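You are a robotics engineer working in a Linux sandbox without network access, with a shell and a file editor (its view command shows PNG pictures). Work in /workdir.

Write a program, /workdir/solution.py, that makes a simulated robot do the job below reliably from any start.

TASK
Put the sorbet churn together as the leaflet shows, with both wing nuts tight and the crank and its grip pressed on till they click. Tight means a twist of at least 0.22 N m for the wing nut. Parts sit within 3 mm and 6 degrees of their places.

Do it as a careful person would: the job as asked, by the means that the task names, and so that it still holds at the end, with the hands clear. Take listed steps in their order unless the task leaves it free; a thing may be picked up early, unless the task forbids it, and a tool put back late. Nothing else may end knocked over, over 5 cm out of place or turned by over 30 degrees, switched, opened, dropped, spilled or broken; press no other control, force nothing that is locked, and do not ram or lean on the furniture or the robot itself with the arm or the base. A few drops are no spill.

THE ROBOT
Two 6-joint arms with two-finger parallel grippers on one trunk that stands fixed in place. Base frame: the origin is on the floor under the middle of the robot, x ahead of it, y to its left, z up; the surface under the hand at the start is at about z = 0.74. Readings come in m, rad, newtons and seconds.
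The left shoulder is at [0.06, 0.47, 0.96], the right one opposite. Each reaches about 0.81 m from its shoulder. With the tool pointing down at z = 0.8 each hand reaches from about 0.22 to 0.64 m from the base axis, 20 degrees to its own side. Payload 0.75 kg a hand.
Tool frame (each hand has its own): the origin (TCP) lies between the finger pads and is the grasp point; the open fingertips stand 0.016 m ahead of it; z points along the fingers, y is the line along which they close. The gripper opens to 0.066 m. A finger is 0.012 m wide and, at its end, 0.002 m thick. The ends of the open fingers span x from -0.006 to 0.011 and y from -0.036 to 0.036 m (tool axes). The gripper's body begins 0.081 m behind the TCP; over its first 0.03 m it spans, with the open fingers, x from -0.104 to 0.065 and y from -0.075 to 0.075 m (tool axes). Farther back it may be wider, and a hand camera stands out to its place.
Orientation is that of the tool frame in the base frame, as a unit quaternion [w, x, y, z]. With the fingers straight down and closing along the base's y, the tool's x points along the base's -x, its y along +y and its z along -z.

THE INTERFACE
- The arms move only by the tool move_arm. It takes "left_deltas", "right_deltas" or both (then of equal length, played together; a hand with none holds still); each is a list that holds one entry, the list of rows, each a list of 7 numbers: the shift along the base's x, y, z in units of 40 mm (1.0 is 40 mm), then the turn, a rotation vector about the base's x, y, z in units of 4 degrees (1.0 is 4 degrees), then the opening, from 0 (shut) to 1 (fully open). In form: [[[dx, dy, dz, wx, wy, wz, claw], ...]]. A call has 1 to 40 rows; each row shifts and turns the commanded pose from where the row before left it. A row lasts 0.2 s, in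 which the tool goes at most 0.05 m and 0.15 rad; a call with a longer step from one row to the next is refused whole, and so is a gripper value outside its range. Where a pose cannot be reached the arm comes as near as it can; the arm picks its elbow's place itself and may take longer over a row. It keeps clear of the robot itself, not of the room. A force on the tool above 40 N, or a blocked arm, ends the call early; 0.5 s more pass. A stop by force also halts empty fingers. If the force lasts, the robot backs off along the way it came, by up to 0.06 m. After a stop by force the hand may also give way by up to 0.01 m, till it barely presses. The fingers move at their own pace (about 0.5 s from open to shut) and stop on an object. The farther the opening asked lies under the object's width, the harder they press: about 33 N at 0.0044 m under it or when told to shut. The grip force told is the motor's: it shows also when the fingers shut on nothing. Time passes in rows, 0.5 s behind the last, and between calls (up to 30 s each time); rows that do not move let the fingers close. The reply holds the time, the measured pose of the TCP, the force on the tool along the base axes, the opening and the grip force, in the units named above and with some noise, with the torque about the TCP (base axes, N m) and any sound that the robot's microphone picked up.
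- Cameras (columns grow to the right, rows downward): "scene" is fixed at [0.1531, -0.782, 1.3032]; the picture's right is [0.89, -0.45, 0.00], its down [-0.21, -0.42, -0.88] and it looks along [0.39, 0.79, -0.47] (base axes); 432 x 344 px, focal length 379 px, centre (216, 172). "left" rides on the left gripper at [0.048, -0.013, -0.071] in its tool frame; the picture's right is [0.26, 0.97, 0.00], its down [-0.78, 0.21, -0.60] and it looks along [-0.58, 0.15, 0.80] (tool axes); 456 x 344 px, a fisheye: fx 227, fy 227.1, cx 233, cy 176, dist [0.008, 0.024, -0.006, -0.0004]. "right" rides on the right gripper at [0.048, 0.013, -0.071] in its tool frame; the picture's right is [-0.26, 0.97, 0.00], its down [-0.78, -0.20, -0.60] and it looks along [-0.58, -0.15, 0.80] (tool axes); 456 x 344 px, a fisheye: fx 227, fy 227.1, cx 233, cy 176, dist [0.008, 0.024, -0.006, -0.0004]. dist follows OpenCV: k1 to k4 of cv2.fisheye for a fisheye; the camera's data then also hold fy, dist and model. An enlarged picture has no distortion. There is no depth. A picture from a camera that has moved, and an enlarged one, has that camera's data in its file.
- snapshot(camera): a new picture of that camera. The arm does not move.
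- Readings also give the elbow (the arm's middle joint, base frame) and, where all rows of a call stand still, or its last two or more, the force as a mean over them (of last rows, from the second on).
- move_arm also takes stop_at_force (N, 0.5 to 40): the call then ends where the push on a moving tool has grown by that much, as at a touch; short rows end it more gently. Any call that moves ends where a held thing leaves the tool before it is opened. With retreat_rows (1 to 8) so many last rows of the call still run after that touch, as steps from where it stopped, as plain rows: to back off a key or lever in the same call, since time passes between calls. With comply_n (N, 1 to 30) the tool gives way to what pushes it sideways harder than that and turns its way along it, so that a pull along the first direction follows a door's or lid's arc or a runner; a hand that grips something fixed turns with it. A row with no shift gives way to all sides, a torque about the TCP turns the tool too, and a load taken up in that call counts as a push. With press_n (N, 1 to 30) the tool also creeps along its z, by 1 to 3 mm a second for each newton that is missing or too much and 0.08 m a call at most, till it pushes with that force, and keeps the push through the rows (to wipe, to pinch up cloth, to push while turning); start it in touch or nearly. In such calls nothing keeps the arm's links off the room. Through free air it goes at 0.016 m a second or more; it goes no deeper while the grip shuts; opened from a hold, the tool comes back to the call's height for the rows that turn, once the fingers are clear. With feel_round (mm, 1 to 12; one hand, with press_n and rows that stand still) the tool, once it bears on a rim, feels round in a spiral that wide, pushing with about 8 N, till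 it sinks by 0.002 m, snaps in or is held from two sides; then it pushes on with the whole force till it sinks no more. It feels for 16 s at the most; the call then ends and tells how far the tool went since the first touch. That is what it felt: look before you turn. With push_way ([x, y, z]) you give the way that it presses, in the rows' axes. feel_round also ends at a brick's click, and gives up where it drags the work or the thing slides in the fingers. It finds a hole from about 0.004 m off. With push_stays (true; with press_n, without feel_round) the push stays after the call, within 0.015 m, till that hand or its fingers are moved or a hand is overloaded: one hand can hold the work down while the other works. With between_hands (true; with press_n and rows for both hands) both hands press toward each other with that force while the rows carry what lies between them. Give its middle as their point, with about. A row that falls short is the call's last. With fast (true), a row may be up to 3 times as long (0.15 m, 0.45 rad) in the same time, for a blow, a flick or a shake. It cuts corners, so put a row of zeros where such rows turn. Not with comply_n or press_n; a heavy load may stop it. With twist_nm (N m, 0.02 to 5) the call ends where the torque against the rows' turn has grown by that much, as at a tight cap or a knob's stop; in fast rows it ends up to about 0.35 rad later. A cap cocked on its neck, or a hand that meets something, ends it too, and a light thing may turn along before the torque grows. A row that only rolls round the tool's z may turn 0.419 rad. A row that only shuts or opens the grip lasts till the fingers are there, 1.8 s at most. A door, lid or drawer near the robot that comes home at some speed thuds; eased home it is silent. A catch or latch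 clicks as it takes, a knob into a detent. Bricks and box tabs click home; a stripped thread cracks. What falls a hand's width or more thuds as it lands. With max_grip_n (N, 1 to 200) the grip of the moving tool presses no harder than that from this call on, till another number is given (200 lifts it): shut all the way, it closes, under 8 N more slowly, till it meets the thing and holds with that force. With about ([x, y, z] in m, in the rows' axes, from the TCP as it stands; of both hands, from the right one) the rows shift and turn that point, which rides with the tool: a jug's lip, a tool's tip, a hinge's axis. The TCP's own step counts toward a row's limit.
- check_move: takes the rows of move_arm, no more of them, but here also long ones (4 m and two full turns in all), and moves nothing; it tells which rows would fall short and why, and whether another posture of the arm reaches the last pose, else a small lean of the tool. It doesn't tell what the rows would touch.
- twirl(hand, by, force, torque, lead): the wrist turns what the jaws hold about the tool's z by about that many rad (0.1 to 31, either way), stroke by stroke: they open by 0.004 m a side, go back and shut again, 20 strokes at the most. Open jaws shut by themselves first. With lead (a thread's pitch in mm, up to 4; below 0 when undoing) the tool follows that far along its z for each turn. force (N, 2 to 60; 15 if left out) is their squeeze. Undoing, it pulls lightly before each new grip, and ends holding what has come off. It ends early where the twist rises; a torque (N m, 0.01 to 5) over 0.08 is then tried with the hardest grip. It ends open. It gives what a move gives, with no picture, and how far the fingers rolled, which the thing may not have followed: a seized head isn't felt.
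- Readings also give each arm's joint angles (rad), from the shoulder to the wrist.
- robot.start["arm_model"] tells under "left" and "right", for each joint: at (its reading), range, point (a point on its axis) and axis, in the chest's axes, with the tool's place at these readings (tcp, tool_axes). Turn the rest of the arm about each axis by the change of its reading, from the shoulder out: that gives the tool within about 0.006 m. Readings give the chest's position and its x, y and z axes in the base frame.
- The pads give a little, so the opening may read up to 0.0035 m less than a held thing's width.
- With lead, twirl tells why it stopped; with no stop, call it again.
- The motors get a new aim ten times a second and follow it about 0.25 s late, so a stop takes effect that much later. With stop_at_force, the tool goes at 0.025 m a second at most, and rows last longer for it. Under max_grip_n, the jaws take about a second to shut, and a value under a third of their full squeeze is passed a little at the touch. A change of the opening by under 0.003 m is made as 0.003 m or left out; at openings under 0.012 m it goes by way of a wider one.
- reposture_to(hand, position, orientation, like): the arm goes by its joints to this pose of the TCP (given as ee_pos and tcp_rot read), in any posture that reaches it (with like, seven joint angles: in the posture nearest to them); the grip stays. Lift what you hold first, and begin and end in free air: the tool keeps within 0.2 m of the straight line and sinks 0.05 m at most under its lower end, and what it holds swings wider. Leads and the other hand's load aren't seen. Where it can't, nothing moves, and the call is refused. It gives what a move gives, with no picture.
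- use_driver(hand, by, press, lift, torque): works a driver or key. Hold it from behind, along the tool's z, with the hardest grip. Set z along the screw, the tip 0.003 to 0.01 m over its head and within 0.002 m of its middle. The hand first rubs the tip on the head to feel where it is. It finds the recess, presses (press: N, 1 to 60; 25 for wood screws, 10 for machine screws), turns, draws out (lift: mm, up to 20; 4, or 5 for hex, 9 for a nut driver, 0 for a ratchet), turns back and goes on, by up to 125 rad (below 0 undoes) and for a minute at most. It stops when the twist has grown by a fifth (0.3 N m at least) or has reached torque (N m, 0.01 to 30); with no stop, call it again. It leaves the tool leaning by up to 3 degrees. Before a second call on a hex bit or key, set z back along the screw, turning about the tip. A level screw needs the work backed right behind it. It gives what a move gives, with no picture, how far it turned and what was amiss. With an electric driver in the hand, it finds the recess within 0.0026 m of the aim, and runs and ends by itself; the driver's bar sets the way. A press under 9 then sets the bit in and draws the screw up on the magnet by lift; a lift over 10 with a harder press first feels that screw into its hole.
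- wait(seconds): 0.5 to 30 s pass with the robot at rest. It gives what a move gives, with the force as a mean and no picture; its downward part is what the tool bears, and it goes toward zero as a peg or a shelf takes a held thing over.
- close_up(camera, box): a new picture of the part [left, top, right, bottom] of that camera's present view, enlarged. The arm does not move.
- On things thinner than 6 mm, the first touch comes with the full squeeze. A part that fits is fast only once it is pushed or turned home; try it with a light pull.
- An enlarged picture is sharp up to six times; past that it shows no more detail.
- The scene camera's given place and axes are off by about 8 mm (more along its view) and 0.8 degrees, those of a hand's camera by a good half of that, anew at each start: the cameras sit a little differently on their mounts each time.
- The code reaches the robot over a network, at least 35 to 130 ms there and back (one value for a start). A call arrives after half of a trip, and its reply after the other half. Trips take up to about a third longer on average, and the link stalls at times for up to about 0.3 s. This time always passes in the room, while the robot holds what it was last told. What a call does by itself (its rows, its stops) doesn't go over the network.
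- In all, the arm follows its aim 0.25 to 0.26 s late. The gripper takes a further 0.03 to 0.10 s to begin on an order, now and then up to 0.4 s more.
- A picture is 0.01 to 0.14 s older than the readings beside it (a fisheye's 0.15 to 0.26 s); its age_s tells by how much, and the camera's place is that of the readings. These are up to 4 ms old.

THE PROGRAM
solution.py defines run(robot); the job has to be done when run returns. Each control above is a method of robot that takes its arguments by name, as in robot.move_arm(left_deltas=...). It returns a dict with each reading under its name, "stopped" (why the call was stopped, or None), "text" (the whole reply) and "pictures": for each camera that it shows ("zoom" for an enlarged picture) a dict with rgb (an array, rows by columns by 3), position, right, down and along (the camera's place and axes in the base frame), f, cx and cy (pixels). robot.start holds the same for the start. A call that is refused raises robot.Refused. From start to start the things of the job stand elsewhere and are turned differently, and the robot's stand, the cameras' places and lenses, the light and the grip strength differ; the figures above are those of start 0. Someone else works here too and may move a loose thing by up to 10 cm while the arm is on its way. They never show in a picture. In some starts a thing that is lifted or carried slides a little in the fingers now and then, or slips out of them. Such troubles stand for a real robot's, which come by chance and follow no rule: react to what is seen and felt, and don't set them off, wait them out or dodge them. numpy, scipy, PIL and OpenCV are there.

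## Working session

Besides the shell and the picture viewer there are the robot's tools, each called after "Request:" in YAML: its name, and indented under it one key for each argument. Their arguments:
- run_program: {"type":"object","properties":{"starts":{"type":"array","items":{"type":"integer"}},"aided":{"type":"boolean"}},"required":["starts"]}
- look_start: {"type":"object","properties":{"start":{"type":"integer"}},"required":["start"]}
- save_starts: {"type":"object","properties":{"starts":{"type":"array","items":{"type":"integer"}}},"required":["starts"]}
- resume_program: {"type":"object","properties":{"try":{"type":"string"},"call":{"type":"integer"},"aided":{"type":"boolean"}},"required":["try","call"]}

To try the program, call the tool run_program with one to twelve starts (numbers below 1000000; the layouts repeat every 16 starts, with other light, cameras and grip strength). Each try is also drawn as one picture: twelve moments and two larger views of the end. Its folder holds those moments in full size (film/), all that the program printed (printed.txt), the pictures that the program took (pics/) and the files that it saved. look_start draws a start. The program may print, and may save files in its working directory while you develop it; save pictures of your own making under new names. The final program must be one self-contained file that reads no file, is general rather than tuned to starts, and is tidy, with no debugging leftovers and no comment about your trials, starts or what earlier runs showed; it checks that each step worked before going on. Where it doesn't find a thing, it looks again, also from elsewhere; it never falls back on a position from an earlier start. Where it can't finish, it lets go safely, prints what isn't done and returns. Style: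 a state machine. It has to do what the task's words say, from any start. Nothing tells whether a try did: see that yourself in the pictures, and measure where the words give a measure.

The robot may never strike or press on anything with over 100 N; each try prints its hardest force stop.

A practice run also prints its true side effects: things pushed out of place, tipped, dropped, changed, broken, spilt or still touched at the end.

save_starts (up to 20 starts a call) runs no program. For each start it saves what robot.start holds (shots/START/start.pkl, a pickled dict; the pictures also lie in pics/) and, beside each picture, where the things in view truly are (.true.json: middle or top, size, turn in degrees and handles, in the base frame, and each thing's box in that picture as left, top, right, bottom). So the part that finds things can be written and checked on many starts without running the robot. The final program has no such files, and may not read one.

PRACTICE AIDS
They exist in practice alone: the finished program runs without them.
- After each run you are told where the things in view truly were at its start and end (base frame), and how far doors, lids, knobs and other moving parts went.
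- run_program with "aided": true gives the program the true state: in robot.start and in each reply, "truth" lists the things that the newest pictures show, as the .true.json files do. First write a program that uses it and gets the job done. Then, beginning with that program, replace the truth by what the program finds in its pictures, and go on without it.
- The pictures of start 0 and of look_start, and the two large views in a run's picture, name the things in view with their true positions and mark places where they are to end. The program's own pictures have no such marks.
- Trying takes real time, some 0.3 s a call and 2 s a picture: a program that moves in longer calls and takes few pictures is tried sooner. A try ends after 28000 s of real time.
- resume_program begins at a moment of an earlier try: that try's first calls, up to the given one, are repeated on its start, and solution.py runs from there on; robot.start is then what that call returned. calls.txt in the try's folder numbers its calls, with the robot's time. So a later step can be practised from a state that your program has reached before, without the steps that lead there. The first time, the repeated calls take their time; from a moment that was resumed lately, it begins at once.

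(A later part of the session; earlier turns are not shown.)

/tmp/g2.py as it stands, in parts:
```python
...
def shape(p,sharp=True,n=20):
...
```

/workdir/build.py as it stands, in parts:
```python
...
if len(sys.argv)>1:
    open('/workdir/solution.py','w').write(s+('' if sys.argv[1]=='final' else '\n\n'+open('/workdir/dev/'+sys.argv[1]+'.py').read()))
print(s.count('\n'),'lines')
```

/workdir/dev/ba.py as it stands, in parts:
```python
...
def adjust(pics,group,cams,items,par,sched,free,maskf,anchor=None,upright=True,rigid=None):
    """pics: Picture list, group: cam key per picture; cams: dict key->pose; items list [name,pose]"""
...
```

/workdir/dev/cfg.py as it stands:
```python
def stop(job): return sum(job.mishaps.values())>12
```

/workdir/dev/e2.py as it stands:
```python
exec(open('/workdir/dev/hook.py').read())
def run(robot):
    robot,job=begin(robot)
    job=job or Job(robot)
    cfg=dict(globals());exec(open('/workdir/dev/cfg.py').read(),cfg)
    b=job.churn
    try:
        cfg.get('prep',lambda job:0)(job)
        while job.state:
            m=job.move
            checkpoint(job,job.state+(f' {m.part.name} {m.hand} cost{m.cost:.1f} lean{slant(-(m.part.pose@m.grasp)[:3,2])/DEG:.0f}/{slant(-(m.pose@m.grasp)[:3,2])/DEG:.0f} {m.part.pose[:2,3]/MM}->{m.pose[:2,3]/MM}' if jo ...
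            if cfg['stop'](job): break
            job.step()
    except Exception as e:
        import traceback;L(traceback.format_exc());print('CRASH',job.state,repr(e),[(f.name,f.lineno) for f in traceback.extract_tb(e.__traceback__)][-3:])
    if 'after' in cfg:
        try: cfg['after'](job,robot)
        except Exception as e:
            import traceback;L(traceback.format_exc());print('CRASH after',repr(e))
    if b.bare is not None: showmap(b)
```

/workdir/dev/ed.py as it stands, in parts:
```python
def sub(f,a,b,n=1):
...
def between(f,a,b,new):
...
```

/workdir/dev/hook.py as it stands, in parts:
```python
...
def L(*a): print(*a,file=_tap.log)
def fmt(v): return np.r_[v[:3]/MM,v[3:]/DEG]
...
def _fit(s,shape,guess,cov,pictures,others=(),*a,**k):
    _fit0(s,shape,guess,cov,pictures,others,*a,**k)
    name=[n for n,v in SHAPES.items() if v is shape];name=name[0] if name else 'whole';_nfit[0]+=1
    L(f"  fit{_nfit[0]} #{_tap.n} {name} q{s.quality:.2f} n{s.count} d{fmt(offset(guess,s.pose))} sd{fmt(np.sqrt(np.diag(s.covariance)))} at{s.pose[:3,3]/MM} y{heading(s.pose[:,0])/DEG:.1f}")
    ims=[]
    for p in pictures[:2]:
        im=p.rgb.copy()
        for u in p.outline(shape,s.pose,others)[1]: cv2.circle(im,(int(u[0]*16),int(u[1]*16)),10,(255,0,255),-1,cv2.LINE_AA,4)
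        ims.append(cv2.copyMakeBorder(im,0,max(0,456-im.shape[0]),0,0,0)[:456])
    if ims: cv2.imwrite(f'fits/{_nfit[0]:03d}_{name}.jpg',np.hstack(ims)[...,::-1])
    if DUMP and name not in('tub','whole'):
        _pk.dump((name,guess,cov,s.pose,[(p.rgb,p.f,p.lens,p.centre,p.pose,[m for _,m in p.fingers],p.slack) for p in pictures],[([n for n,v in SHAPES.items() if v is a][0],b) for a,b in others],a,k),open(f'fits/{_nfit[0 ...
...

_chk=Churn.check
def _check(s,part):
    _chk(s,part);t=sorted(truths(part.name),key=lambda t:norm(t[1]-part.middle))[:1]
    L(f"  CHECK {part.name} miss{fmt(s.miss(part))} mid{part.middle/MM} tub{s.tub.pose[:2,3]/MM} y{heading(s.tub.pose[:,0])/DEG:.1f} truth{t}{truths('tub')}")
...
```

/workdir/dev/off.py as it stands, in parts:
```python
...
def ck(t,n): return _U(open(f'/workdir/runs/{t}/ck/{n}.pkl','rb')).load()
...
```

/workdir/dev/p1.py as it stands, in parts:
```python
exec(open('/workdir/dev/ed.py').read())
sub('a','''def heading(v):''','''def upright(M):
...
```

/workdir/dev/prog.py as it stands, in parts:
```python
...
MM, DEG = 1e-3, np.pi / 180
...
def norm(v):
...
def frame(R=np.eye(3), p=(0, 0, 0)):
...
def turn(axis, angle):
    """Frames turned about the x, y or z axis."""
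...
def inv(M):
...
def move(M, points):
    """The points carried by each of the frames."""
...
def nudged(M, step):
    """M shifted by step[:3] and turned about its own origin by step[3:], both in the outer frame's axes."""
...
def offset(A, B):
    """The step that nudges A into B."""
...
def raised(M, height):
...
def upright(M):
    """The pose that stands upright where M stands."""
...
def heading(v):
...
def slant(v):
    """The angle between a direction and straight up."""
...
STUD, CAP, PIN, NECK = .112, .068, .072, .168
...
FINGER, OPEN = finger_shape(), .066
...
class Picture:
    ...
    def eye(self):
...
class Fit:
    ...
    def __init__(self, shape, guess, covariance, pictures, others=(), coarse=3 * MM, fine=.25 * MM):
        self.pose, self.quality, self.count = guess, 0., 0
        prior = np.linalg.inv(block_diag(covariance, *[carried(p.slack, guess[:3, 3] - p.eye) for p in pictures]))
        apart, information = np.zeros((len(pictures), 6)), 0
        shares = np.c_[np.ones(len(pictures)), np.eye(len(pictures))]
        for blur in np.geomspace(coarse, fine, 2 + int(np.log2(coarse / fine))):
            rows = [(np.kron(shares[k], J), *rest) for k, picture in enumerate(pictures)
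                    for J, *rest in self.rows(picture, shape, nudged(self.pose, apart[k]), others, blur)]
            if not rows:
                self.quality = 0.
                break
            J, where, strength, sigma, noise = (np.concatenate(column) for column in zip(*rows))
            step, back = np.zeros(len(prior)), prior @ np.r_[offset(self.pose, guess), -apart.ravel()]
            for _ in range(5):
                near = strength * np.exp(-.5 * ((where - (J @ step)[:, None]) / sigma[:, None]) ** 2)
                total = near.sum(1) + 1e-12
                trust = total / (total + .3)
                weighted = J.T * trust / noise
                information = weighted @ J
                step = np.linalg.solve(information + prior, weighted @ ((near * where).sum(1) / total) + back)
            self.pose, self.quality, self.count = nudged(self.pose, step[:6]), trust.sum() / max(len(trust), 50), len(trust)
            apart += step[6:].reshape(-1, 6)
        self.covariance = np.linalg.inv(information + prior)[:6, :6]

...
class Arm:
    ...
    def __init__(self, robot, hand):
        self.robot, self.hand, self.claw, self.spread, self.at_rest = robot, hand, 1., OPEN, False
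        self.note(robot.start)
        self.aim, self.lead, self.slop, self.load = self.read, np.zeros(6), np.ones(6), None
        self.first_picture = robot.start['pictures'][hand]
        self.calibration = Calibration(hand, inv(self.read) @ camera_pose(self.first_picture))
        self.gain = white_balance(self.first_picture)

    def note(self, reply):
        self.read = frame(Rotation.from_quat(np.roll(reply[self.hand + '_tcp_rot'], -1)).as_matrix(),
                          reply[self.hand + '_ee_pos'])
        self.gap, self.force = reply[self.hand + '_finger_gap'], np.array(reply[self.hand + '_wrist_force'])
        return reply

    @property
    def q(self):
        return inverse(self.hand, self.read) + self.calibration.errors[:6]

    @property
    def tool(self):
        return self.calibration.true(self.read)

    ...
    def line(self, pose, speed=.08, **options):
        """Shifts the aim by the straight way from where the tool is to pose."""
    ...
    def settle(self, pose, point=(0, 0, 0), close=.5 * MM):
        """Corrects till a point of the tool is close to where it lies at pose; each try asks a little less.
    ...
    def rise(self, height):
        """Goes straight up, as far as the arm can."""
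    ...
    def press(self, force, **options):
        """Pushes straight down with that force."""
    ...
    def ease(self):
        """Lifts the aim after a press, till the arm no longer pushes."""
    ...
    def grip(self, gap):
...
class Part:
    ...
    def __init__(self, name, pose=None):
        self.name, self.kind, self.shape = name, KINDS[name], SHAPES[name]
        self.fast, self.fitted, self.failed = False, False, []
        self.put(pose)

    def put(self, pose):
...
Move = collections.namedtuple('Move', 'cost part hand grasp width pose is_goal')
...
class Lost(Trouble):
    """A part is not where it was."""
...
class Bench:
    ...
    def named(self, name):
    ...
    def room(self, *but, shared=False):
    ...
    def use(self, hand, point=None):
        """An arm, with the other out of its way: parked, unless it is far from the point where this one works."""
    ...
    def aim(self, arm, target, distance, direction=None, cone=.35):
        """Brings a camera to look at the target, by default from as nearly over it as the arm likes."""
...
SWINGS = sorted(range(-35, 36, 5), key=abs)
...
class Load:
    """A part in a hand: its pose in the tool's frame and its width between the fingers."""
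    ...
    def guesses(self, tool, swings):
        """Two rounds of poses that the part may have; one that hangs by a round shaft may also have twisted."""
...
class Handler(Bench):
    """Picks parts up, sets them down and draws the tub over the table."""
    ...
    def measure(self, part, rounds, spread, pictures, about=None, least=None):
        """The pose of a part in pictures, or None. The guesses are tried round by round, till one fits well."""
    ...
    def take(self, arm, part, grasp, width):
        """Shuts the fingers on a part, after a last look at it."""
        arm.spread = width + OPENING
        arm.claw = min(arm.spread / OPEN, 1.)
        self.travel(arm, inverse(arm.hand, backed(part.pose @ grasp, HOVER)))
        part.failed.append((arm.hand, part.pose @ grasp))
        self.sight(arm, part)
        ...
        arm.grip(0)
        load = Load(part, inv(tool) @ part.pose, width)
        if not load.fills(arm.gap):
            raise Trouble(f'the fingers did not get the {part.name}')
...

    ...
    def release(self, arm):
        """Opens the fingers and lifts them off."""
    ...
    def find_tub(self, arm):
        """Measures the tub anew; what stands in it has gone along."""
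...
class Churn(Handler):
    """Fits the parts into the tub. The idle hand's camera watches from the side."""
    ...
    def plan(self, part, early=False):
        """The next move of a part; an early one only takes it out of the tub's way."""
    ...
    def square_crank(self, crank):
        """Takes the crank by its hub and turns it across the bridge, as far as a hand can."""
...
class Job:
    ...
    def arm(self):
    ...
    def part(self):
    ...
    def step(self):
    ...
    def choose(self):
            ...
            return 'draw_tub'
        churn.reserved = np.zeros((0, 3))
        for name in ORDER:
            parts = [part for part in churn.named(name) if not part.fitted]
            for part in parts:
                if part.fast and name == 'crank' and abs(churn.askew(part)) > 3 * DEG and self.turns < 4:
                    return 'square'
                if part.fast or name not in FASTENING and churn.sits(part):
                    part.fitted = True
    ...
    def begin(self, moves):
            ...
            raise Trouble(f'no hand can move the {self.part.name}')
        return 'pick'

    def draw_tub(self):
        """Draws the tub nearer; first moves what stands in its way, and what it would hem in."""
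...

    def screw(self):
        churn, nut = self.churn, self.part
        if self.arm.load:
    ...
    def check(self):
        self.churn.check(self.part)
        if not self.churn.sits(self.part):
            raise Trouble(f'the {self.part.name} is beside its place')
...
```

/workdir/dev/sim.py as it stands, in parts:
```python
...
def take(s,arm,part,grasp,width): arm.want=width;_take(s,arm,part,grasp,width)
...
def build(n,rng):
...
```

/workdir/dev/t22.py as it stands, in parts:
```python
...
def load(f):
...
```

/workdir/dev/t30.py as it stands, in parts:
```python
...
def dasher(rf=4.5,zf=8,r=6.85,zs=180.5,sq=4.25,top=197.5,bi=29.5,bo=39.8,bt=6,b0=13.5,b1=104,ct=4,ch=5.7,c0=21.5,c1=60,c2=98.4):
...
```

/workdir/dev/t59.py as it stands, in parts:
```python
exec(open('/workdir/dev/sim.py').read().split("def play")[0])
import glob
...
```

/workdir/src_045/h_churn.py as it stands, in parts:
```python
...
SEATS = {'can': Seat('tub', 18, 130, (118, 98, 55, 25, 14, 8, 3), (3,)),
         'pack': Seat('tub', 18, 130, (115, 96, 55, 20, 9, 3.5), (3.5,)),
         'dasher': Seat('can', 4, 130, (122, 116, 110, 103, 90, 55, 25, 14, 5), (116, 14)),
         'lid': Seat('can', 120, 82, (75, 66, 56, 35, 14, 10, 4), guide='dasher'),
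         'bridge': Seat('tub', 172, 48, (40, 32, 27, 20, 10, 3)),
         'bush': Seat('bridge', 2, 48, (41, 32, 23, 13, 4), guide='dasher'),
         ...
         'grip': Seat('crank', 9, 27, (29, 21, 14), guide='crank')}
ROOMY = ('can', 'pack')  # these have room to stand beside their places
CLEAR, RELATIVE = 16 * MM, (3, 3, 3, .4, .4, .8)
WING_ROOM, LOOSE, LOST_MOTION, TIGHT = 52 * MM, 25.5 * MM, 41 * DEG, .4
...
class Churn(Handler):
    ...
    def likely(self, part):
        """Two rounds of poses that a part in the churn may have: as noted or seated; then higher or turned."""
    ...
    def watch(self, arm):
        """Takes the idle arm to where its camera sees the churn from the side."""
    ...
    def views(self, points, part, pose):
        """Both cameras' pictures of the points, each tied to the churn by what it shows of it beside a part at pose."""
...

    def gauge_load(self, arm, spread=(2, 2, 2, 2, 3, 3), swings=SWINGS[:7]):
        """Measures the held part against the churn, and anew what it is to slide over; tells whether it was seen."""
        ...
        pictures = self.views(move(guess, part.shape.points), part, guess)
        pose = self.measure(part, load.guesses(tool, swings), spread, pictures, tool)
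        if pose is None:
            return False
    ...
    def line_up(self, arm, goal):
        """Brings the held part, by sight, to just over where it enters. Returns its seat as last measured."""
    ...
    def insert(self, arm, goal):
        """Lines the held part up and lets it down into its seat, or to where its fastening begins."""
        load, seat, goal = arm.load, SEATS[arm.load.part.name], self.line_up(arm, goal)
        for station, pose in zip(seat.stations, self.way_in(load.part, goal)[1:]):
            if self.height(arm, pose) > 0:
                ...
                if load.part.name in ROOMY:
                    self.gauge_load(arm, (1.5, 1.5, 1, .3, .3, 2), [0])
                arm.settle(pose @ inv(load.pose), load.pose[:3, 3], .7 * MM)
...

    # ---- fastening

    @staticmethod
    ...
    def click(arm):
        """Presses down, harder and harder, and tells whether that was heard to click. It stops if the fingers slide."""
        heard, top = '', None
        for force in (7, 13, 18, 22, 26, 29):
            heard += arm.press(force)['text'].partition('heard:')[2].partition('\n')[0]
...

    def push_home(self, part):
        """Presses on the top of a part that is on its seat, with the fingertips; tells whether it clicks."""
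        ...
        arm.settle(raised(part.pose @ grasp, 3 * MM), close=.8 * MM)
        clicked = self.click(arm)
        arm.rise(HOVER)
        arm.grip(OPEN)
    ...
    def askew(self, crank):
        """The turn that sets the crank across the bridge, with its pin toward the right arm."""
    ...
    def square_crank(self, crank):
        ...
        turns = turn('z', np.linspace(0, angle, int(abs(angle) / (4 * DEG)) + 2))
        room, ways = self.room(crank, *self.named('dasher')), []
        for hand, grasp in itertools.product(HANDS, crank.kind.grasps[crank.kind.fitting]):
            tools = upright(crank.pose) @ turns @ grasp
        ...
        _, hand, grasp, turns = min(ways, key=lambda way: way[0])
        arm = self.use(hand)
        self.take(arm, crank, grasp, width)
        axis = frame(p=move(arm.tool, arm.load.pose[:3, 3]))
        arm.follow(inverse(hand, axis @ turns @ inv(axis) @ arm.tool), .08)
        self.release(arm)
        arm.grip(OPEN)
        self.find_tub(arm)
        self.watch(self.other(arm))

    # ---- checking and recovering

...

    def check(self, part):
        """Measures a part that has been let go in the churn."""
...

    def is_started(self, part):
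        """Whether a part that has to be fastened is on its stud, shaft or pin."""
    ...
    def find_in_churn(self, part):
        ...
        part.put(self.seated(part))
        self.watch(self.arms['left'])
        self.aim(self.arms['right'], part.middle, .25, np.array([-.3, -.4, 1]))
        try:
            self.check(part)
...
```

```bash
cd /workdir; grep -oh "heard: [a-z ,;]*" runs/045_start*/log.txt | sort | uniq -c; python3 -c "
import pickle;d=pickle.load(open('shots/0/start.pkl','rb'));print(list(d));print(repr(d['text'][:200]))"; sed -n 100,166p src/a_geometry.py; cat dev/ed.py; cat dev/simall.sh; sed -i 's/if not l.startswith(.  CHECK pack.)/if not l.startswith("  CHECK "+N)/; s/. pack q./" "+N+" q"/g; s/^rows=\[\]/rows=[];N=sys.argv[1] if sys.argv[1:] else "pack"/' dev/packs2.py; python3 dev/packs2.py can | cut -c10-200 | head -26
```

```text
      1 heard: pop
     25 heard: snap
      1 heard: thud
['stopped', 'text', 'clock', 'left_ee_pos', 'left_tcp_rot', 'left_wrist_force', 'left_wrist_torque', 'left_finger_gap', 'left_gripper_force', 'left_joint angles', 'left_elbow', 'right_ee_pos', 'right_tcp_rot', 'right_wrist_force', 'right_wrist_torque', 'right_finger_gap', 'right_gripper_force', 'right_joint angles', 'right_elbow', 'chest position', 'chest axes', 'pictures', 'arm_model']
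'clock: 0.0\nleft_ee_pos: [0.3202, 0.149, 1.0396]\nleft_tcp_rot: [-0.005, 0.002, 1.0, 0.006]\nleft_wrist_force: [0.1, -1.7, 0.0]\nleft_wrist_torque: [0.02, 0.0, 0.02]\nleft_finger_gap: 0.066\nleft_gripper_fo'


def upright(M):
    """The pose that stands upright where M stands."""
    return raised(flat(M), M[2, 3] - TABLE)


def heading(v):
    return np.arctan2(v[..., 1], v[..., 0])


def slant(v):
    """The angle between a direction and straight up."""
    return np.arccos(np.clip(unit(v)[..., 2], -1, 1))


# -------------------------------------------------------------------------------------------------- kinematics

SHOULDER = {'left': np.array([.06, .47, .96]), 'right': np.array([.06, -.47, .96])}
SIDE = {'left': -1, 'right': 1}
ELBOW, FOREARM, WRIST = (.05955, .3), .3, .1998
Q_LOW = np.array([-2.9, -1.7, .55, -2.4, .08, -2.95])
Q_HIGH = np.array([2.9, 1.235, 2.95, 2.4, 2.05, 2.95])
DOWN = turn('y', np.pi)
PLATE = .165, .815  # the front and the top of the plate that carries the arms
# The robot keeps about these balls round a hand (x, y, z, radius) off its own body.
HAND_BALLS = np.array([(x, k * y, z, radius) for k in both(1) for x, y, z, radius in (
    (2, 34, 4, 25), (0, 35, -43, 43), (0, 44, -82, 46), (60, 15, -69, 12), (-94, 14, -117, 30), (0, 0, -164, 49))]) * MM


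def links(hand, q):
    """The frames of the upper arm, the forearm and the tool for joint angles q."""
    q, s = np.moveaxis(q, -1, 0), SIDE[hand]
    upper = frame(p=SHOULDER[hand]) @ turn('z', s * q[0]) @ turn('y', q[1])
    fore = upper @ shift(ELBOW[0], 0, ELBOW[1]) @ turn('y', q[2])
    wrist = fore @ shift(z=FOREARM) @ turn('z', s * q[3]) @ turn('y', q[4])
    return upper, fore, wrist @ turn('z', s * q[5]) @ shift(z=WRIST)


def forward(hand, q):
    return links(hand, q)[2]


def inverse(hand, M):
    """Joint angles for tool poses; a pose out of reach gives a stretched elbow, which `within` rejects."""
    w = M[..., :3, 3] - WRIST * M[..., :3, 2] - SHOULDER[hand]
    upper, bend = np.hypot(*ELBOW), np.arctan2(*ELBOW)
    e = np.arccos(np.clip((norm(w) ** 2 - upper ** 2 - FOREARM ** 2) / (2 * upper * FOREARM), -1, 1))
    lift = slant(w) - np.arctan2(FOREARM * np.sin(e), upper + FOREARM * np.cos(e))
    W = turn('y', -lift - e) @ turn('z', -heading(w)) @ M
    s = SIDE[hand]
    return np.stack([s * heading(w), lift - bend, e + bend, s * heading(W[..., 2]), slant(W[..., :3, 2]),
                     s * np.arctan2(W[..., 2, 1], -W[..., 2, 0])], -1)


def within(q, spare=0.):
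    return np.all((q > Q_LOW + spare) & (q < Q_HIGH - spare), -1)


def from_body(hand, q):
    """How far a hand stays from the plate that carries the arms, from its arm's foot and from its upper arm."""
    upper, _, tool = links(hand, q)
    balls, own = move(tool, HAND_BALLS[:, :3]), move(inv(upper) @ tool, HAND_BALLS[:, :3])
    foot, z = norm(balls[..., :2] - SHOULDER[hand][:2]), balls[..., 2]
    beyond = [(balls[..., 0] - PLATE[0], z - PLATE[1]), (foot - .097, z - .872), (foot - .072, z - .93),
              (norm(own[..., :2]) - .03, abs(own[..., 2] - .15) - .15)]
    return (np.linalg.norm(np.maximum(beyond, 0), axis=1).min(0) - HAND_BALLS[:, 3]).min(-1)
def sub(f,a,b,n=1):
    f=f if '/' in f else [x for x in __import__('glob').glob('/workdir/src/*.py') if x.split('/')[-1][0]==f][0]
    s=open(f).read(); assert a in s,(f,a); open(f,'w').write(s.replace(a,b,n))
def between(f,a,b,new):
    f=[x for x in __import__('glob').glob('/workdir/src/*.py') if x.split('/')[-1][0]==f][0]
    s=open(f).read(); i=s.index(a); j=s.index(b,i+1) if b else len(s); open(f,'w').write(s[:i]+new+s[j:])
cd /workdir; o=${1:-0}
(python3 dev/sim.py $(seq $o $((o+7))) > v/s1.txt 2>&1 &  python3 dev/sim.py $(seq $((o+8)) $((o+15))) > v/s2.txt 2>&1; wait); cat v/s1.txt v/s2.txt | cut -c1-330
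32 r lean0/0 a-149 q-1.04 gauge [-0.   1.3 -1.1 -0.2 -0.1  1.1] n 1 F [ 8.1 10.4 -2.2] jump [ 0.1 -0.1  0.2] check [ 0.1 -0.1 -1.8 -0.1 -0.5 -0. ] miss [-0.1 -0.5] [0.3 0.4]
33 r lean0/0 a 117 q-1.06 gauge [ 1.2  0.7 -0.1  0.5  0.  -0.4] n 2 F [ -9.7 -11.1  -3.2] jump [0.3 0.2 0.3] check [-0.5  0.6 -3.1 -0.  -0.3 -0. ] miss [-0.3  0.8] [ 0.8 -0.1]
34 r lean0/0 a  56 q-0.33 gauge [-0.3  0.3 -1.1 -0.1  0.1  0.3] n 0 F [0.7 2.1 3.8] jump [ 0.5 -0.2 -1.1] check [-0.6  0.5 -3.7  0.4  0.4  0. ] miss [-0.1  0.7] [0.5 0.5]
36 r lean0/0 a  56 q 0.74 gauge [-0.8  0.3  0.8 -0.2  0.6 -0.3] n 4 F [11.2 12.  -4.9] jump [ 0.8 -0.3  1.8] check [ 0.2 -0.2 -1.5 -0.1 -0.1  0. ] miss [0.6 0.7] [ 0.9 -0.1]
37 r lean0/0 a  90 q-1.06 gauge [ 0.4  1.9 -0.8  0.5  0.   0.5] n 3 F [10.7 11.2 -3.6] jump [0.4 0.3 0.4] check [-0.2 -0.2 -3.3 -0.2 -0.2 -0.1] miss [0.2 0.7] [ 0.7 -0.2]
38 r lean0/0 a-103 q-0.24 gauge [ 1.5  1.  -1.4 -0.   0.1  1.1] n 3 F [  2.2   2.1 -10.4] jump [0.2 1.9 6. ] check [ 0.5 -0.1 -3.5  0.6 -0.2 -0. ] miss [ 0.  -0.4] [0.4 0.1]
39 r lean0/0 a -90 q 0.53 gauge [ 0.9  0.5 -1.1 -0.1  0.1 -1. ] n 2 F [10.8 11.  -6.8] jump [-0.1  0.1  2.7] check [ 0.2 -0.3 -3.9  0.2  0.1  0. ] miss [0. 0.] [0. 0.]
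40 r lean0/0 a -90 q-0.18 gauge [ 0.2  1.4  0.8 -0.  -0.1  0.9] n 1 F [ 4.   6.6 -1.9] jump [ 0.3  0.4 -0.3] check [ 0.1 -0.1 -2.   0.4  0.2 -0. ] miss [-0.3  0.2] [-0.2 -0.3]
44 r lean0/0 a  63 q-0.15 gauge [ 0.9  0.2 -0.2 -0.3 -0.2  0.7] n 3 F [ 6.4  6.8 -6.1] jump [0.2 1.3 3.5] check [ 0.3  0.1 -2.6 -0.  -0.2 -0.1] miss [0.5 0.7] [ 0.8 -0.1]
45 r lean0/0 a -45 q 0.65 gauge [ 0.   0.4  0.2 -0.2  0.2 -0.6] n 3 F [ 1.2  1.5 -8.7] jump [0.3 0.3 2.5] check [-0.4 -0.6 -3.7 -0.3 -0.2  0. ] miss [ 0.3 -0.1] [0.3 0.1]
46 r lean0/0 a-112 q-0.43 gauge [ 0.5  0.3 -0.3 -0.2  0.1  0.5] n 3 F [ 5.3  8.1 -7. ] jump [0.8 0.7 3.5] check [ 0.3 -0.1 -3.3  0.3 -0.3 -0. ] miss [ 0.1 -0.1] [0.1 0.1]
47 r lean0/0 a 173 q-0.18 gauge [-0.6  1.3 -0.8 -0.2 -0.1  0.8] n 1 F [ 4.5  5.8 -6.5] jump [0.  0.1 0.5] check [-0.3 -0.2 -1.8  0.3 -0.1  0. ] miss [-0.8  0.2] [ 0.8 -0.1]
35 r lean0/0 a-153 q 0.31 gauge [ 0.2  0.3  0.2 -0.   0.2 -0.5] n 3 F [ 2.   1.5 -9.9] jump [1.  1.3 4.1] check [-0.7  0.4 -5.1  0.2 -0.   0. ] miss [-0.4 -0. ] [ 0.4 -0.2]
41 r lean0/0 a  30 q 0.50 gauge [-0.2  0.6 -0.5 -0.1  0.1 -0.3] n 0 F [0.2 0.2 2.7] jump [ 0.   0.3 -0.7] check [ 0.2  0.2 -2.6  0.2 -0.1  0. ] miss [0.8 0.5] [0.9 0. ]
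42 r lean0/0 a 171 q-0.10 gauge [ 0.4  0.8 -0.7 -0.3  0.1  1. ] n 3 F [4.9 5.7 0.1] jump [ 0.  -0.1 -0.1] check [ 0.1  0.  -4.2 -0.3 -0.5 -0. ] miss [-0.2  0.1] [ 0.2 -0.1]
43 r lean0/0 a-171 q-0.16 gauge [ 0.   0.6 -1.3 -0.2  0.3  0.8] n 1 F [10.5 14.9 -5.7] jump [0.  1.1 3.7] check [-0.8 -0.6 -1.8  0.2 -0.3 -0. ] miss [-0.5 -0.2] [0.5 0.1]
48 r lean5/5 a 171 q-1.13 gauge [-0.1  1.1 -0.6 -0.1 -0.2  1. ] n 4 F [0.7 1.6 2.8] jump [-0.3  0.3 -0.2] check [-0.4 -0.1 -1.8 -0.  -0.2 -0. ] miss [-0.3  0.1] [ 0.3 -0. ]
49 r lean0/0 a -56 q 1.02 gauge [ 0.5  1.   0.4 -0.   0.3 -0.5] n 1 F [12.1 10.2 -6.2] jump [-0.2  1.3  3.6] check [ 0.3 -1.  -3.   0.3  0.1 -0. ] miss [ 0.6 -0.8] [1.  0.1]
50 r lean0/0 a 162 q 0.40 gauge [ 0.5 -1.1 -1.3  0.   0.2 -0.3] n 4 F [2.3 3.  1.2] jump [-0.5 -0.1 -0.2] check [-0.5  0.3 -4.7 -0.2  0.  -0. ] miss [-0.3 -0.3] [0.2 0.4]
53 r lean5/5 a  90 q 1.08 gauge [-0.3  0.9 -0.5 -0.1 -0.   0.5] n 2 F [13.9 11.9 -4.3] jump [0.5 0.1 4.1] check [ 0.3  0.3 -4.5 -0.2 -0.2 -0. ] miss [0.3 0.9] [ 0.9 -0.3]
60 r lean0/0 a-117 q 0.31 gauge [ 0.5  0.1 -0.8  0.   0.2 -0.6] n 3 F [-6.2 -7.   0.3] jump [ 0.   0.2 -0.4] check [ 0.1 -0.6 -3.1  0.3  0.2  0. ] miss [-0.4 -0.5] [ 0.6 -0.1]
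61 r lean0/0 a 165 q 0.73 gauge [ 0.   0.4  0.1 -0.1  0.1 -0.3] n 0 F [-1.3 -0.6  2.3] jump [ 0.1 -0.1 -0.9] check [-0.6 -0.2 -2.5  0.2 -0.3  0. ] miss [-0.8  0.5] [ 0.9 -0.3]
62 r lean0/0 a   0 q 0.32 gauge [-0.6  1.6 -0.2  0.3  0.3 -0.5] n 2 F [  3.3   1.5 -10.8] jump [0.9 2.  4.6] check [ 0.8  0.3 -2.4  0.4  0.   0. ] miss [0.1 0.4] [0.1 0.4]
63 r lean0/0 a 174 q-0.23 gauge [-0.4  0.5 -0.5 -0.2  0.1  0.5] n 0 F [0.9 1.7 3. ] jump [ 0.7  0.3 -1.4] check [-0.5  0.6 -2.8  0.3 -0.2  0. ] miss [-0.7  0.1] [ 0.7 -0. ]
.68 -0.08 -0.05 -0.07  0.15 -0.1   0.03  0.32  0.05  2.04 -3.03] [0.56 0.6  0.42 0.4  0.43 0.46 0.7  0.82 0.32 0.37 1.31 0.98]
0.15  0.13 -0.1   0.05 -0.28 -0.27  0.01 -0.01  0.15  0.29 -0.37]
```

```bash
cd /workdir; cat > v/e.py <<'E'
exec(open('/workdir/dev/ed.py').read())
# sounds
sub('d',"""        self.robot, self.hand, self.claw, self.spread, self.at_rest = robot, hand, 1., OPEN, False
""","""        self.robot, self.hand, self.claw, self.spread, self.at_rest, self.heard = robot, hand, 1., OPEN, False, ''
""")
sub('d',"""np.array(reply[self.hand + '_wrist_force'])
        return reply
""","""np.array(reply[self.hand + '_wrist_force'])
        self.heard += reply['text'].partition('heard:')[2].partition('\\n')[0]
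        return reply

    @property
    def clicked(self):
        \"\"\"Whether something was heard to click home, and not to pop off again.\"\"\"
        return max(self.heard.rfind('snap'), self.heard.rfind('click')) > self.heard.rfind('pop')
""")
between('h',"""        heard, top = '', None
""","""    def push_home""","""        top = None
        for force in (7, 13, 18, 22, 26, 29):
            arm.press(force)
            top = top or arm.tool[2, 3]
            if arm.clicked or top - arm.tool[2, 3] > 9 * MM:
                break
        arm.ease()
        return arm.clicked

""")
sub('h',"""        clicked = self.click(arm)
""","""        arm.heard = ''
        clicked = self.click(arm)
""")
sub('h',"""        load, seat, goal = arm.load, SEATS[arm.load.part.name], self.line_up(arm, goal)
""","""        load, seat, goal, arm.heard = arm.load, SEATS[arm.load.part.name], self.line_up(arm, goal), ''
""")
# deep gauge
sub('h',"""ROOMY = ('can', 'pack')  # these have room to stand beside their places
""","""# These have room to stand beside their places; so far off may their feet be (mm, degrees) when they are deep in the tub.
ROOMY = {'can': (1.5, 1.5, 1, .3, .3, 2), 'pack': (1, 1, 1, .45, .45, 2)}
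""")
sub('h',"def gauge_load(self, arm, spread=(2, 2, 2, 2, 3, 3), swings=SWINGS[:7]):","def gauge_load(self, arm, deep=False):")
sub('h',"""        pose = self.measure(part, load.guesses(tool, swings), spread, pictures, tool)
""","""        if deep:
            pose = self.measure(part, [[guess]], ROOMY[part.name], pictures)
        else:
            pose = self.measure(part, load.guesses(tool, SWINGS[:7]), (2, 2, 2, 2, 3, 3), pictures, tool)
""")
sub('h',"self.gauge_load(arm, (1.5, 1.5, 1, .3, .3, 2), [0])","self.gauge_load(arm, deep=True)")
# take: only the closing direction centres the part
sub('g',"""        load = Load(part, inv(tool) @ part.pose, width)
""","""        uncentred = offset(np.eye(4), inv(arm.tool) @ tool) * (1, 0, 0, 0, 1, 0)
        load = Load(part, nudged(np.eye(4), uncentred) @ inv(tool) @ part.pose, width)
""")
# adjust
sub('h',"""    # ---- fastening
""","""    def adjust(self, arm, part, grasp, width):
        \"\"\"Lifts a part just off the tub's floor, and shifts it by as much as it stands beside its place.\"\"\"
        miss = self.miss(part) * (1, 1, 0, 0, 0, 1)
        part.shifts += 1
        self.take(arm, part, grasp, width)
        tool = nudged(part.pose, -miss) @ inv(arm.load.pose)
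        arm.line(raised(tool, 13 * MM))
        arm.line(raised(tool, 8 * MM))
        arm.settle(raised(tool, 3.5 * MM), arm.load.pose[:3, 3], .45 * MM)

    # ---- fastening
""")
between('h',"    def check(self, part):","    def is_started",'''    def look_down(self, point, direction=None):
        """Takes the right hand's camera over a point of the churn, and the left one's to its side."""
        self.watch(self.arms['left'])
        self.aim(self.arms['right'], point, .25, direction)

    def check(self, part):
        """Measures a part that has been let go in the churn. Of a pack only the top shows; it is taken to stand upright."""
        if part.name == 'pack':
            part.put(upright(part.pose))
            self.look_down(move(part.pose, (0, 0, .12)))
        pictures = self.views(move(part.pose, part.shape.points), part, part.pose)
        tilt = {'pack': .05, 'dasher': 3}.get(part.name, 1.5)
        pose = self.measure(part, self.likely(part), (2, 2, 2, tilt, tilt, 3), pictures)
        if pose is None:
            raise Lost(part)
        part.put(pose)
        if part.name == 'grip' and part.fast:
            crank = self.named('crank')[0]
            crank.put(crank.pose @ turn('z', heading(move(inv(crank.pose), pose[:3, 3]))))

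    def sits(self, part):
        """Whether a part is in its place. The dasher leans till the lid holds it."""
        miss, allowed = self.miss(part), min(1.6 + .25 * part.shifts, 2.6) if part.name in ROOMY else 4
        return (norm(miss[:2]) < allowed * MM and abs(miss[2]) < 3 * MM
                and norm(miss[3:5]) < (6.5 if part.name == 'dasher' else 4) * DEG
                and (part.name != 'pack' or abs(miss[5]) < 4.5 * DEG))

    def needs_shifting(self, part):
        """Whether a part stands on the tub's floor, so near to its place that a small shift brings it there."""
        miss = self.miss(part)
        return (part.name in ROOMY and part.shifts < 6 and norm(miss[:2]) < 8 * MM and abs(miss[2]) < 3 * MM
                and norm(miss[3:5]) < 2 * DEG)

''')
sub('h',"""        self.watch(self.arms['left'])
        self.aim(self.arms['right'], part.middle, .25, np.array([-.3, -.4, 1]))
""","""        self.look_down(part.middle, np.array([-.3, -.4, 1]))
""")
sub('e',"self.fast, self.fitted, self.failed = False, False, []","self.fast, self.fitted, self.failed, self.shifts = False, False, [], 0")
# crank with its grip
sub('h',"""        room, ways = self.room(crank, *self.named('dasher')), []
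""","""        grip, room, ways = self.named('grip')[0], self.room(crank, *self.named('dasher')), []
""")
sub('h',"""        arm = self.use(hand)
        self.take(arm, crank, grasp, width)
""","""        arm, on_crank = self.use(hand), inv(crank.pose) @ grip.pose
        self.take(arm, crank, grasp, width)
""")
sub('h',"""        self.release(arm)
        arm.grip(OPEN)
        self.find_tub(arm)
""","""        self.release(arm)
        if grip.fast:
            grip.put(crank.pose @ on_crank)
        arm.grip(OPEN)
        self.find_tub(arm)
""")
sub('i',"""        churn.reserved = np.zeros((0, 3))
""","""        churn.reserved, crank = np.zeros((0, 3)), churn.named('crank')[0]
        if crank.fast and abs(churn.askew(crank)) > 3 * DEG and self.turns < 7:
            self.move = Move(0, crank, 'right', None, None, crank.pose, True)
            return 'square'
""")
sub('i',"""                if part.fast and name == 'crank' and abs(churn.askew(part)) > 3 * DEG and self.turns < 4:
                    return 'square'
""","")
sub('i',"""        return 'pick'

    def draw_tub""","""        return 'adjust' if self.move.is_goal and self.churn.needs_shifting(self.part) else 'pick'

    def draw_tub""")
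sub('i',"""    def screw(self):
""","""    def adjust(self):
        self.churn.adjust(self.churn.use(self.move.hand, self.part.middle), self.part, self.move.grasp, self.move.width)
        return 'let_go'

    def screw(self):
""")
sub('i',"        if not self.churn.sits(self.part):","        if not self.churn.sits(self.part) and not self.churn.needs_shifting(self.part):")
E
python3 v/e.py && python3 build.py; grep -n "def square_crank" -A32 src/h_churn.py; cat dev/sim.py
```

```text
2432 lines
384:    def square_crank(self, crank):
385-        """Takes the crank by its hub and turns it across the bridge, as far as a hand can."""
386-        angle, width = self.askew(crank), crank.kind.widths[0]
387-        turns = turn('z', np.linspace(0, angle, int(abs(angle) / (4 * DEG)) + 2))
388-        grip, room, ways = self.named('grip')[0], self.room(crank, *self.named('dasher')), []
389-        for hand, grasp in itertools.product(HANDS, crank.kind.grasps[crank.kind.fitting]):
390-            tools = upright(crank.pose) @ turns @ grasp
391-            costs, q = room.cost(hand, tools, width + OPENING, HOVER), inverse(hand, tools)
392-            done = int(np.cumprod((costs < np.inf) & (abs(np.diff(q, axis=0, prepend=q[:1])).max(1) < .3)).sum())
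393-            if done > 1:
394-                ways.append((.1 * (len(turns) - done) + costs[:done].max(), hand, grasp, turns[:done]))
395-        if not ways:
396-            raise Trouble('no hand can turn the crank')
397-        _, hand, grasp, turns = min(ways, key=lambda way: way[0])
398-        arm, on_crank = self.use(hand), inv(crank.pose) @ grip.pose
399-        self.take(arm, crank, grasp, width)
400-        axis = frame(p=move(arm.tool, arm.load.pose[:3, 3]))
401-        arm.follow(inverse(hand, axis @ turns @ inv(axis) @ arm.tool), .08)
402-        self.release(arm)
403-        if grip.fast:
404-            grip.put(crank.pose @ on_crank)
405-        arm.grip(OPEN)
406-        self.find_tub(arm)
407-        self.watch(self.other(arm))
408-
409-    # ---- checking and recovering
410-
411-    def miss(self, part):
412-        """The step from the nearest seat to a part."""
413-        return offset(self.nearest_seat(part, part.pose), part.pose)
414-
415-    def look_down(self, point, direction=None):
416-        """Takes the right hand's camera over a point of the churn, and the left one's to its side."""
# planning-only simulation on the 16 layouts
exec(open('/workdir/dev/off.py').read())
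import json,time,traceback
TN={'churn tub':'tub','churn can':'can','cold pack':'pack','dasher':'dasher','can lid':'lid','churn bridge':'bridge','brass bush':'bush','wing nut':'nut','crank':'crank','crank grip':'grip'}
def things(s):
    D={}
    for c in('scene','left','right'):
        for t in json.load(open(f'/workdir/shots/{s}/pics/000_{c}.true.json'))['things']: D[t['name']+str(t['centre'])]=t
    return list(D.values())
class Rb:
    def __init__(s,n): s.start=pickle.load(open(f'/workdir/shots/{n}/start.pkl','rb'))
def play(s,aims,**o): s.aim=aims[-1];s.read=aims[-1] if not s.load or s.load.part.name!='tub' else aims[-1]; s.gap=s.claw*OPEN if s.claw else s.want;s.force=np.zeros(3);return {'stopped':None,'text':''}
Arm.play=play
Arm.follow=lambda s,path,speed,**o: s.play(s.reading(path[-1:]))
Arm.is_free=lambda s:None
Arm.spin=lambda s,a:None
_take=Handler.take
def take(s,arm,part,grasp,width): arm.want=width;_take(s,arm,part,grasp,width)
Handler.take=take
Handler.sight=lambda *a,**k:None
Handler.feel=lambda *a,**k:None
Churn.gauge_load=lambda *a,**k:True
def draw_(s,hand,grasp,poses):
    arm=s.use(hand);s.take(arm,s.tub,grasp,.011);arm.play(poses[-1:]@grasp);s.release(arm);s.tub.put(poses[-1]);s.aim(arm,s.tub.middle,.3,np.array([-.4,-.4*SIDE[hand],1]));LOG.append(f'draw{hand[0]}{len(poses)}e{inverse(hand,poses@grasp)[:,2].min():.2f}')
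Handler.draw=draw_
def build(n,rng):
    job=Job(Rb(n));b=job.churn
    for t in things(n):
        nm=TN.get(t['name'])
        if not nm: continue
        K=KINDS[nm];y=t['yaw']*DEG;rest=K.usual[0]
        if nm=='crank': rest=K.usual[rng.integers(1,3)] if t['tilt']>45 else K.usual[0]
        if nm=='pack': y-=np.pi/2
        if nm=='dasher': y+=-np.pi/2-heading(rest[:,2])
        if nm in('grip','crank'): y=rng.uniform(0,7)
        P=turn('z',y)@rest;m=move(P,K.shape.middle);P=shift(t['centre'][0]-m[0],t['centre'][1]-m[1],TABLE)@P
        [p for p in b.named(nm) if p.pose is None][0].put(P)
    fp=np.concatenate([p.skin for p in b.standing()]);b.front=min(fp[:,0].min()-.02,.335);x,y=np.moveaxis(Room.PLACES,-1,0)
    far=max(fp[fp[:,1]<-.03,0].max()+.02,b.front+.42)
    un=np.uint8(((abs(x-b.front-.2)<.115)&(abs(y-min(-.555,fp[:,1].min()-.125))<.1))|((x>far)&(abs(y+.2)<.24))|(x>b.front+.56)|(y<-.72))
    b.ground=b.with_robot(TABLE-.002+un*np.minimum(.02+1.6*cv2.distanceTransform(un,cv2.DIST_L2,3)*Room.STEP,.27))
    b.bare=(un==0)&(x>b.front)&(y<fp[:,1].max()+.02)
    for p in b.missing(): p.fitted=True;p.put(shift(5,5,0))
    b.parts=[p for p in b.parts if not p.fitted]
    b.surveyed=True;job.state='choose';return job
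def SQ(c,P): return min((frame(turn('z',heading(c.tub.pose[:,0])+a)[:3,:3],P[:3,3]) for a in both(np.pi/2)),key=lambda M:norm(move(M,(PIN,0,0))-SHOULDER['right']))
def let_go(s):
    arm=s.churn.arms[s.move.hand];s.churn.release(arm);s.move.part.put(s.move.pose);s.move.part.fitted=True;s.move.part.name=='crank' and s.move.part.put(SQ(s.churn,s.move.part.pose));return 'choose'
def ins(s):
    arm=s.churn.arms[s.move.hand];c=s.churn;s.move=s.move._replace(pose=c.choose_seat(arm));c.hover(arm,raised(s.move.pose@inv(arm.load.pose),SEATS[s.move.part.name].entry*MM+CLEAR));arm.line(s.move.pose@inv(arm.load.pose));return let_go(s)
Job.insert=ins
if __name__=='__main__':
  for n in ([int(a) for a in sys.argv[1:]] or range(16)):
    job=build(n%16,np.random.default_rng(n));LOG=[];t=time.process_time()
    try:
        for _ in range(150):
            if job.state=='finish': break
            if job.state=='pick':
                m=job.move;LOG.append(f"{m.part.name[:2]}{m.hand[0].upper()}{slant(-(m.part.pose@m.grasp)[:3,2])/DEG:.0f}{'>' if m.is_goal else '_'}{slant(-(m.pose@m.grasp)[:3,2])/DEG:.0f}")
            job.state=getattr(job,job.state)()
    except Exception as e:
        LOG.append('!!'+job.state+' '+repr(e))
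        if not isinstance(e,Trouble): traceback.print_exc()
    print(n,f'{time.process_time()-t:.0f}s',' '.join(LOG),flush=True)
```

```bash
cd /workdir; cat > v/e.py <<'E'
exec(open('/workdir/dev/ed.py').read())
sub('g',"* (1, 0, 0, 0, 1, 0)","* (1, 0, 1, 0, 1, 0)")
sub('h',"""        arm.line(raised(tool, 13 * MM))
        arm.line(raised(tool, 8 * MM))
""","""        arm.rise(13 * MM)
        arm.line(raised(tool, 8 * MM))
""")
sub('c',"self.pose, self.quality, self.count = guess, 0., 0","self.pose, self.quality = guess, 0.")
sub('c',"self.pose, self.quality, self.count = nudged(self.pose, step[:6]), trust.sum() / max(len(trust), 50), len(trust)","self.pose, self.quality = nudged(self.pose, step[:6]), trust.sum() / max(len(trust), 50)")
sub('/workdir/dev/hook.py'," n{s.count}","")
sub('/workdir/dev/hook.py',"""    _chk(s,part);t=""","""    if part.name=='pack' and CLOSE:
        keep=part.pose
        try:
            part.put(upright(keep));p=s.measure(part,s.likely(part),(2,2,2,.05,.05,3),s.views(move(keep,part.shape.points),part,keep))
            if p is not None: part.put(p);L(f"  CLOSE miss{fmt(s.miss(part))}")
        except Trouble: pass
        part.put(keep)
    _chk(s,part);t=""")
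sub('/workdir/dev/hook.py',"_chk=Churn.check","_chk=Churn.check;CLOSE=1")
E
python3 v/e.py; grep -n "\.count" src/*.py dev/*.py | grep -v prog.py
python3 - <<'E'
s=open('/workdir/dev/e2.py').read()
s=s.replace("exec(open('/workdir/dev/hook.py').read())\n","#HOOK\n").replace("exec(open('/workdir/dev/cfg.py').read(),cfg)","cfg['stop']=lambda job: sum(job.mishaps.values())>20")
open('/workdir/dev/e3.py','w').write(s)
b=open('/workdir/build.py').read()
b=b.replace(".py').read()))",".py').read().replace('#HOOK',open('/workdir/dev/hook.py').read())))")
open('/workdir/build.py','w').write(b)
E
python3 build.py e3; python3 -c "
import ast;ast.parse(open('/workdir/solution.py').read())"; grep -n "open(" solution.py; sh dev/simall.sh | cut -c1-150
```

```text
dev/ba.py:11:        try: s=build(n,q,base.counts)
dev/ba.py:21:        S={n:build(n,par) for n in names};dS={n:{k:build(n,{**par,k:par[k]+.02},S[n].counts) for k in U[n]} for n in names}
dev/t23.py:11:            f=Fit(K.shape,g,doubt(g,ON_TABLE),pics,others);fits.append(f);print(name,round(sc,2),round(f.quality,2),f.count,move(f.pose,K.shape.middle)/MM)
dev/t30.py:16:        if f.quality>least and f.count>200 and all(norm((pose-d[0])[:3,3])>1e-3 or norm(pics[0].eye-d[1][0].eye)>.02 for d in data): data.append((pose,pics,oth))
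dev/vis.py:69:        self.solids, self.counts = solids, []
dev/vis.py:72:            n = counts[len(self.counts)] if counts else max(2, int(length / step))
dev/vis.py:73:            self.counts.append(n)
2432 lines
2440:        s.rb=rb; s.n=0; s.start=rb.start; s.Refused=rb.Refused; s.truth=rb.start.get('truth'); s.log=open('log.txt','a',buffering=1); s.r=rb.start
2470:        _pk.dump((name,guess,cov,s.pose,[(p.rgb,p.f,p.lens,p.centre,p.pose,[m for _,m in p.fingers],p.slack) for p in pictures],[([n for n,v in SHAPES.items() if v is a][0],b) for a,b in others],a,k),open(f'fits/{_nfit[0]:03d}.pkl','wb'))
2481:    _P(open(f'ck/{_tap.n}.pkl','wb'),2).dump(job);L(f'== {tag} #{_tap.n} cpu{_time.process_time():.0f}')
2487:        t,n=open('/workdir/resume.txt').read().split();_tap.n=int(n)
2488:        return _tap,_U(open(f'/workdir/runs/{t}/ck/{n}.pkl','rb')).load()
0 38s caR0_0 liR15_15 paR0_0 paR20_20 drawl40e0.86 caR0>0 paR10>10 paR10>10 paL40>40 paR40>40 daL1>90 liR10>10 brL40>40 buR10>10 nuR0>0 nuR20_20 nuR0>
1 39s caR0_0 liR35_35 paR0_0 paR20_20 paL0_0 drawl40e0.89 caR0>0 paR10>10 paR10>10 paR40>40 paL10_10 paR30>30 daL1>90 liR35>35 brL40>40 buR10>10 nuR0>
2 55s caR0_0 paR0_0 paR10_10 paR10_10 drawl40e1.13 caR0>0 paR0>0 paR0>0 paR20>20 paL30>30 daL1>90 liR10>10 brL30>30 buR5>5 nuR0>0 nuR0_0 nuR0>0 crR30_
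3 38s caR0_0 paR0_0 drawr40e1.22 caR0>0 paR0>0 paR0>0 paR20>20 paL30>30 daL1>90 liR5>5 brL30>30 buR20>20 nuR0>0 nuR0>0 crR0_0 crR45_45 crR5>5 grR35_11
4 30s caR0_0 liR0_0 nuR0_0 paR20_20 drawl40e1.06 caR0>0 paR0>0 paR0>0 paR20>20 paL0_0 paR20>20 daL1>90 liR5>5 brL30>30 buR5>5 nuR0>0 nuR0>0 crR0>0 grR
5 26s caR15_15 paR10_10 paL0_0 drawl40e0.84 caR15>15 paR10>10 paR10>10 paR30>30 paR40>40 daL1>90 liR35>35 brL40>40 buR10>10 nuR0>0 nuR50_50 nuR0>0 crR
6 21s caR0_0 liR5_5 paR0_0 paR0_0 drawr40e1.26 caR0>0 paR0>0 paR0>0 paR20>20 paR30>30 daL1>90 liR5>5 brL30>30 buR5>5 nuR0>0 nuR0>0 crR0>0 grR46>40
7 30s paR0_0 paR10_10 drawr40e1.20 caR0>0 paR0>0 paR0>0 paR20>20 paR20>20 daL1>90 liR5>5 brL30>30 buR5>5 nuR0>0 nuR0>0 crR45_45 crR0>0 grR41>45
8 20s caR0_0 paR0_0 paL0_0 drawr40e1.18 caR0>0 paR0>0 paR0>0 paR20>20 paL30>30 daL1>90 liR5>5 brL30>30 buR5>5 nuR0>0 nuR0>0 crR0>0 grR46>40
9 40s caR0_0 liR5_5 paR10_10 paL0_0 drawl36e0.78 caR0>0 paR0>0 paR0>0 paR20>20 paL30>30 daL1>90 liR5>5 brL25>25 buR5>5 nuR0>0 nuR0>0 crR0_0 crR45_45 c
10 23s caR0_0 paR0_0 paR10_10 drawr16e0.86 drawr40e1.21 caR0>0 paR0>0 paR0>0 paR20>20 paR20>20 daL1>90 liR20>20 brL30>30 buR5>5 nuR0>0 nuR25_25 nuR0>0
11 33s paR0_0 paR10_10 drawr40e1.17 caR0>0 paR0>0 paR0>0 paR20>20 paR20>20 daL1>90 liR10>10 brL30>30 buR10>10 nuR0>0 nuR0>0 crR0>0 grR16>70
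12 37s caR0_0 liR0_0 paR0_0 nuR5_5 drawr40e1.11 caR0>0 paR0>0 paR0>0 paR20>20 paL0_0 paR20>20 daL1>90 liR5>5 brL30>30 buR5>5 nuR0>0 nuR0>0 crR0_0 crR4
13 46s caR0_0 paR0_0 paR20_20 paL0_0 liR40_40 drawl35e0.76 drawr40e1.63 caR0>0 paR0>0 paR0>0 paR30>30 paL0_0 paR20>20 daL1>90 liR5>5 brL30>30 buR15>15
14 57s caR0_0 paR0_0 paR0_0 drawr40e1.22 caR0>0 paR0>0 paR0>0 paR20>20 paL0_0 paR20>20 daL1>90 liR5>5 brL30>30 buR5>5 nuR0>0 nuR0>0 crR0_0 crR45_45 cr
15 32s caR0_0 drawr40e1.25 caR0>0 paR0>0 paR0>0 paR20>20 paL0_0 paR20>20 daL1>90 liR5>5 brL30>30 buR5>5 nuR0>0 nuR0>0 crR0_0 crR45_45 crR0>0 grR30_15 
```

```bash
cd /workdir; cat > v/t.py <<'E'
__name__='x';exec(open('/workdir/dev/sim.py').read())
import glob,re
Handler.find_tub=lambda *a:None
for f in sorted(glob.glob('/workdir/runs/045_*/log.txt')):
    t=f.split('/')[-2];L=open(f).read()
    def load(n):
        job=ck(t,n)
        for p in job.churn.parts: p.shifts=0
        for a in job.churn.arms.values(): a.heard=''
        return job
    out=[]
    n=re.findall(r'== pick dasher.*#(\d+)',L)[0];c=load(n).churn
    for p in c.named('pack'):
        tg=move(p.pose,(0,0,.12));c.look_down(tg);a=c.arms['right'];eye=(a.tool@a.calibration.mount)[:3,3]
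        out.append(f'{slant(eye-tg)/DEG:.0f}/{norm(eye-tg):.2f}')
        m=c.plan(p);out.append(f'{m.hand[0]}{m.cost:.1f}{m.is_goal}')
    n=re.findall(r'== finish #(\d+)',L)[0];c=load(n).churn;k=c.named('crank')[0];a0=c.askew(k)
    k.put(k.pose@turn('z',5*DEG));g=c.named('grip')[0];g.put(frame(g.pose[:3,:3],move(k.pose,(PIN,0,.009))))
    try: c.square_crank(k);out.append(f'askew {a0/DEG:.1f}>{c.askew(k)/DEG:.1f} {fmt(c.miss(g))[:3]}')
    except Trouble as e: out.append(str(e))
    print(t,*out,flush=True)
E
python3 v/t.py
```

```text
045_start35 3/0.25 r0.0True 11/0.25 r0.7True 2/0.25 r0.0True 11/0.26 r0.7True askew 0.4>-0.0 [ 0.  -0.1 -0.3]
045_start41 2/0.25 r0.0True 8/0.24 r0.7True 2/0.25 r0.0True 11/0.25 r0.7True askew 0.1>0.0 [-0.1  0.  -0.7]
045_start42 9/0.25 r0.7True 1/0.24 r0.0True 0/0.24 r0.0True 8/0.25 r0.7True askew 0.3>-0.0 [-0.2 -0.  -0.9]
045_start43 13/0.25 r0.7True 9/0.26 r0.7True 3/0.25 r0.0True 3/0.25 r0.0True askew 0.4>0.0 [-0.1  0.  -0.7]
045_start48 4/0.25 r0.2True 3/0.24 r0.2True 14/0.25 r1.5True 16/0.25 r1.5True askew 0.6>-0.0 [-0.2  0.  -1.1]
045_start49 15/0.25 r1.5True 5/0.25 r0.2True 15/0.26 r1.5True 2/0.25 r0.1True askew 0.0>-0.0 [-0.3  0.1 -1.5]
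045_start50 15/0.25 r0.7True 3/0.25 r0.0True 9/0.25 r0.7True 3/0.25 r0.0True askew 0.4>-0.0 [-0.2 -0.1 -1.4]
045_start53 18/0.24 r1.5True 1/0.25 r0.2True 16/0.26 r1.5True 4/0.25 r0.2True askew 1.2>-0.0 [-0.2  0.1 -1. ]
045_start60 9/0.25 r0.7True 5/0.24 r0.7True 1/0.26 r0.0True 4/0.26 r0.0True askew 0.7>0.0 [-0.1  0.1 -0.1]
045_start61 11/0.25 r1.5True 2/0.24 r0.0True 10/0.26 r0.7True 1/0.25 r0.2True askew -2.2>0.0 [ 0.1 -0.   0.2]
045_start62 3/0.25 r0.0True 8/0.25 r0.7True 2/0.25 r0.0True 7/0.25 r0.7True askew 0.4>-0.0 [-0.  -0.  -0.3]
045_start63 7/0.25 r0.7True 3/0.25 r0.0True 8/0.25 r0.7True 2/0.25 r0.0True askew 0.7>-0.0 [-0.  -0.  -0.3]
```

```bash
cd /workdir; rm -rf src_046; cp -r src src_046; df -h . | tail -1
```

```text
/dev/vda        252G   38G   44G  47% /
```

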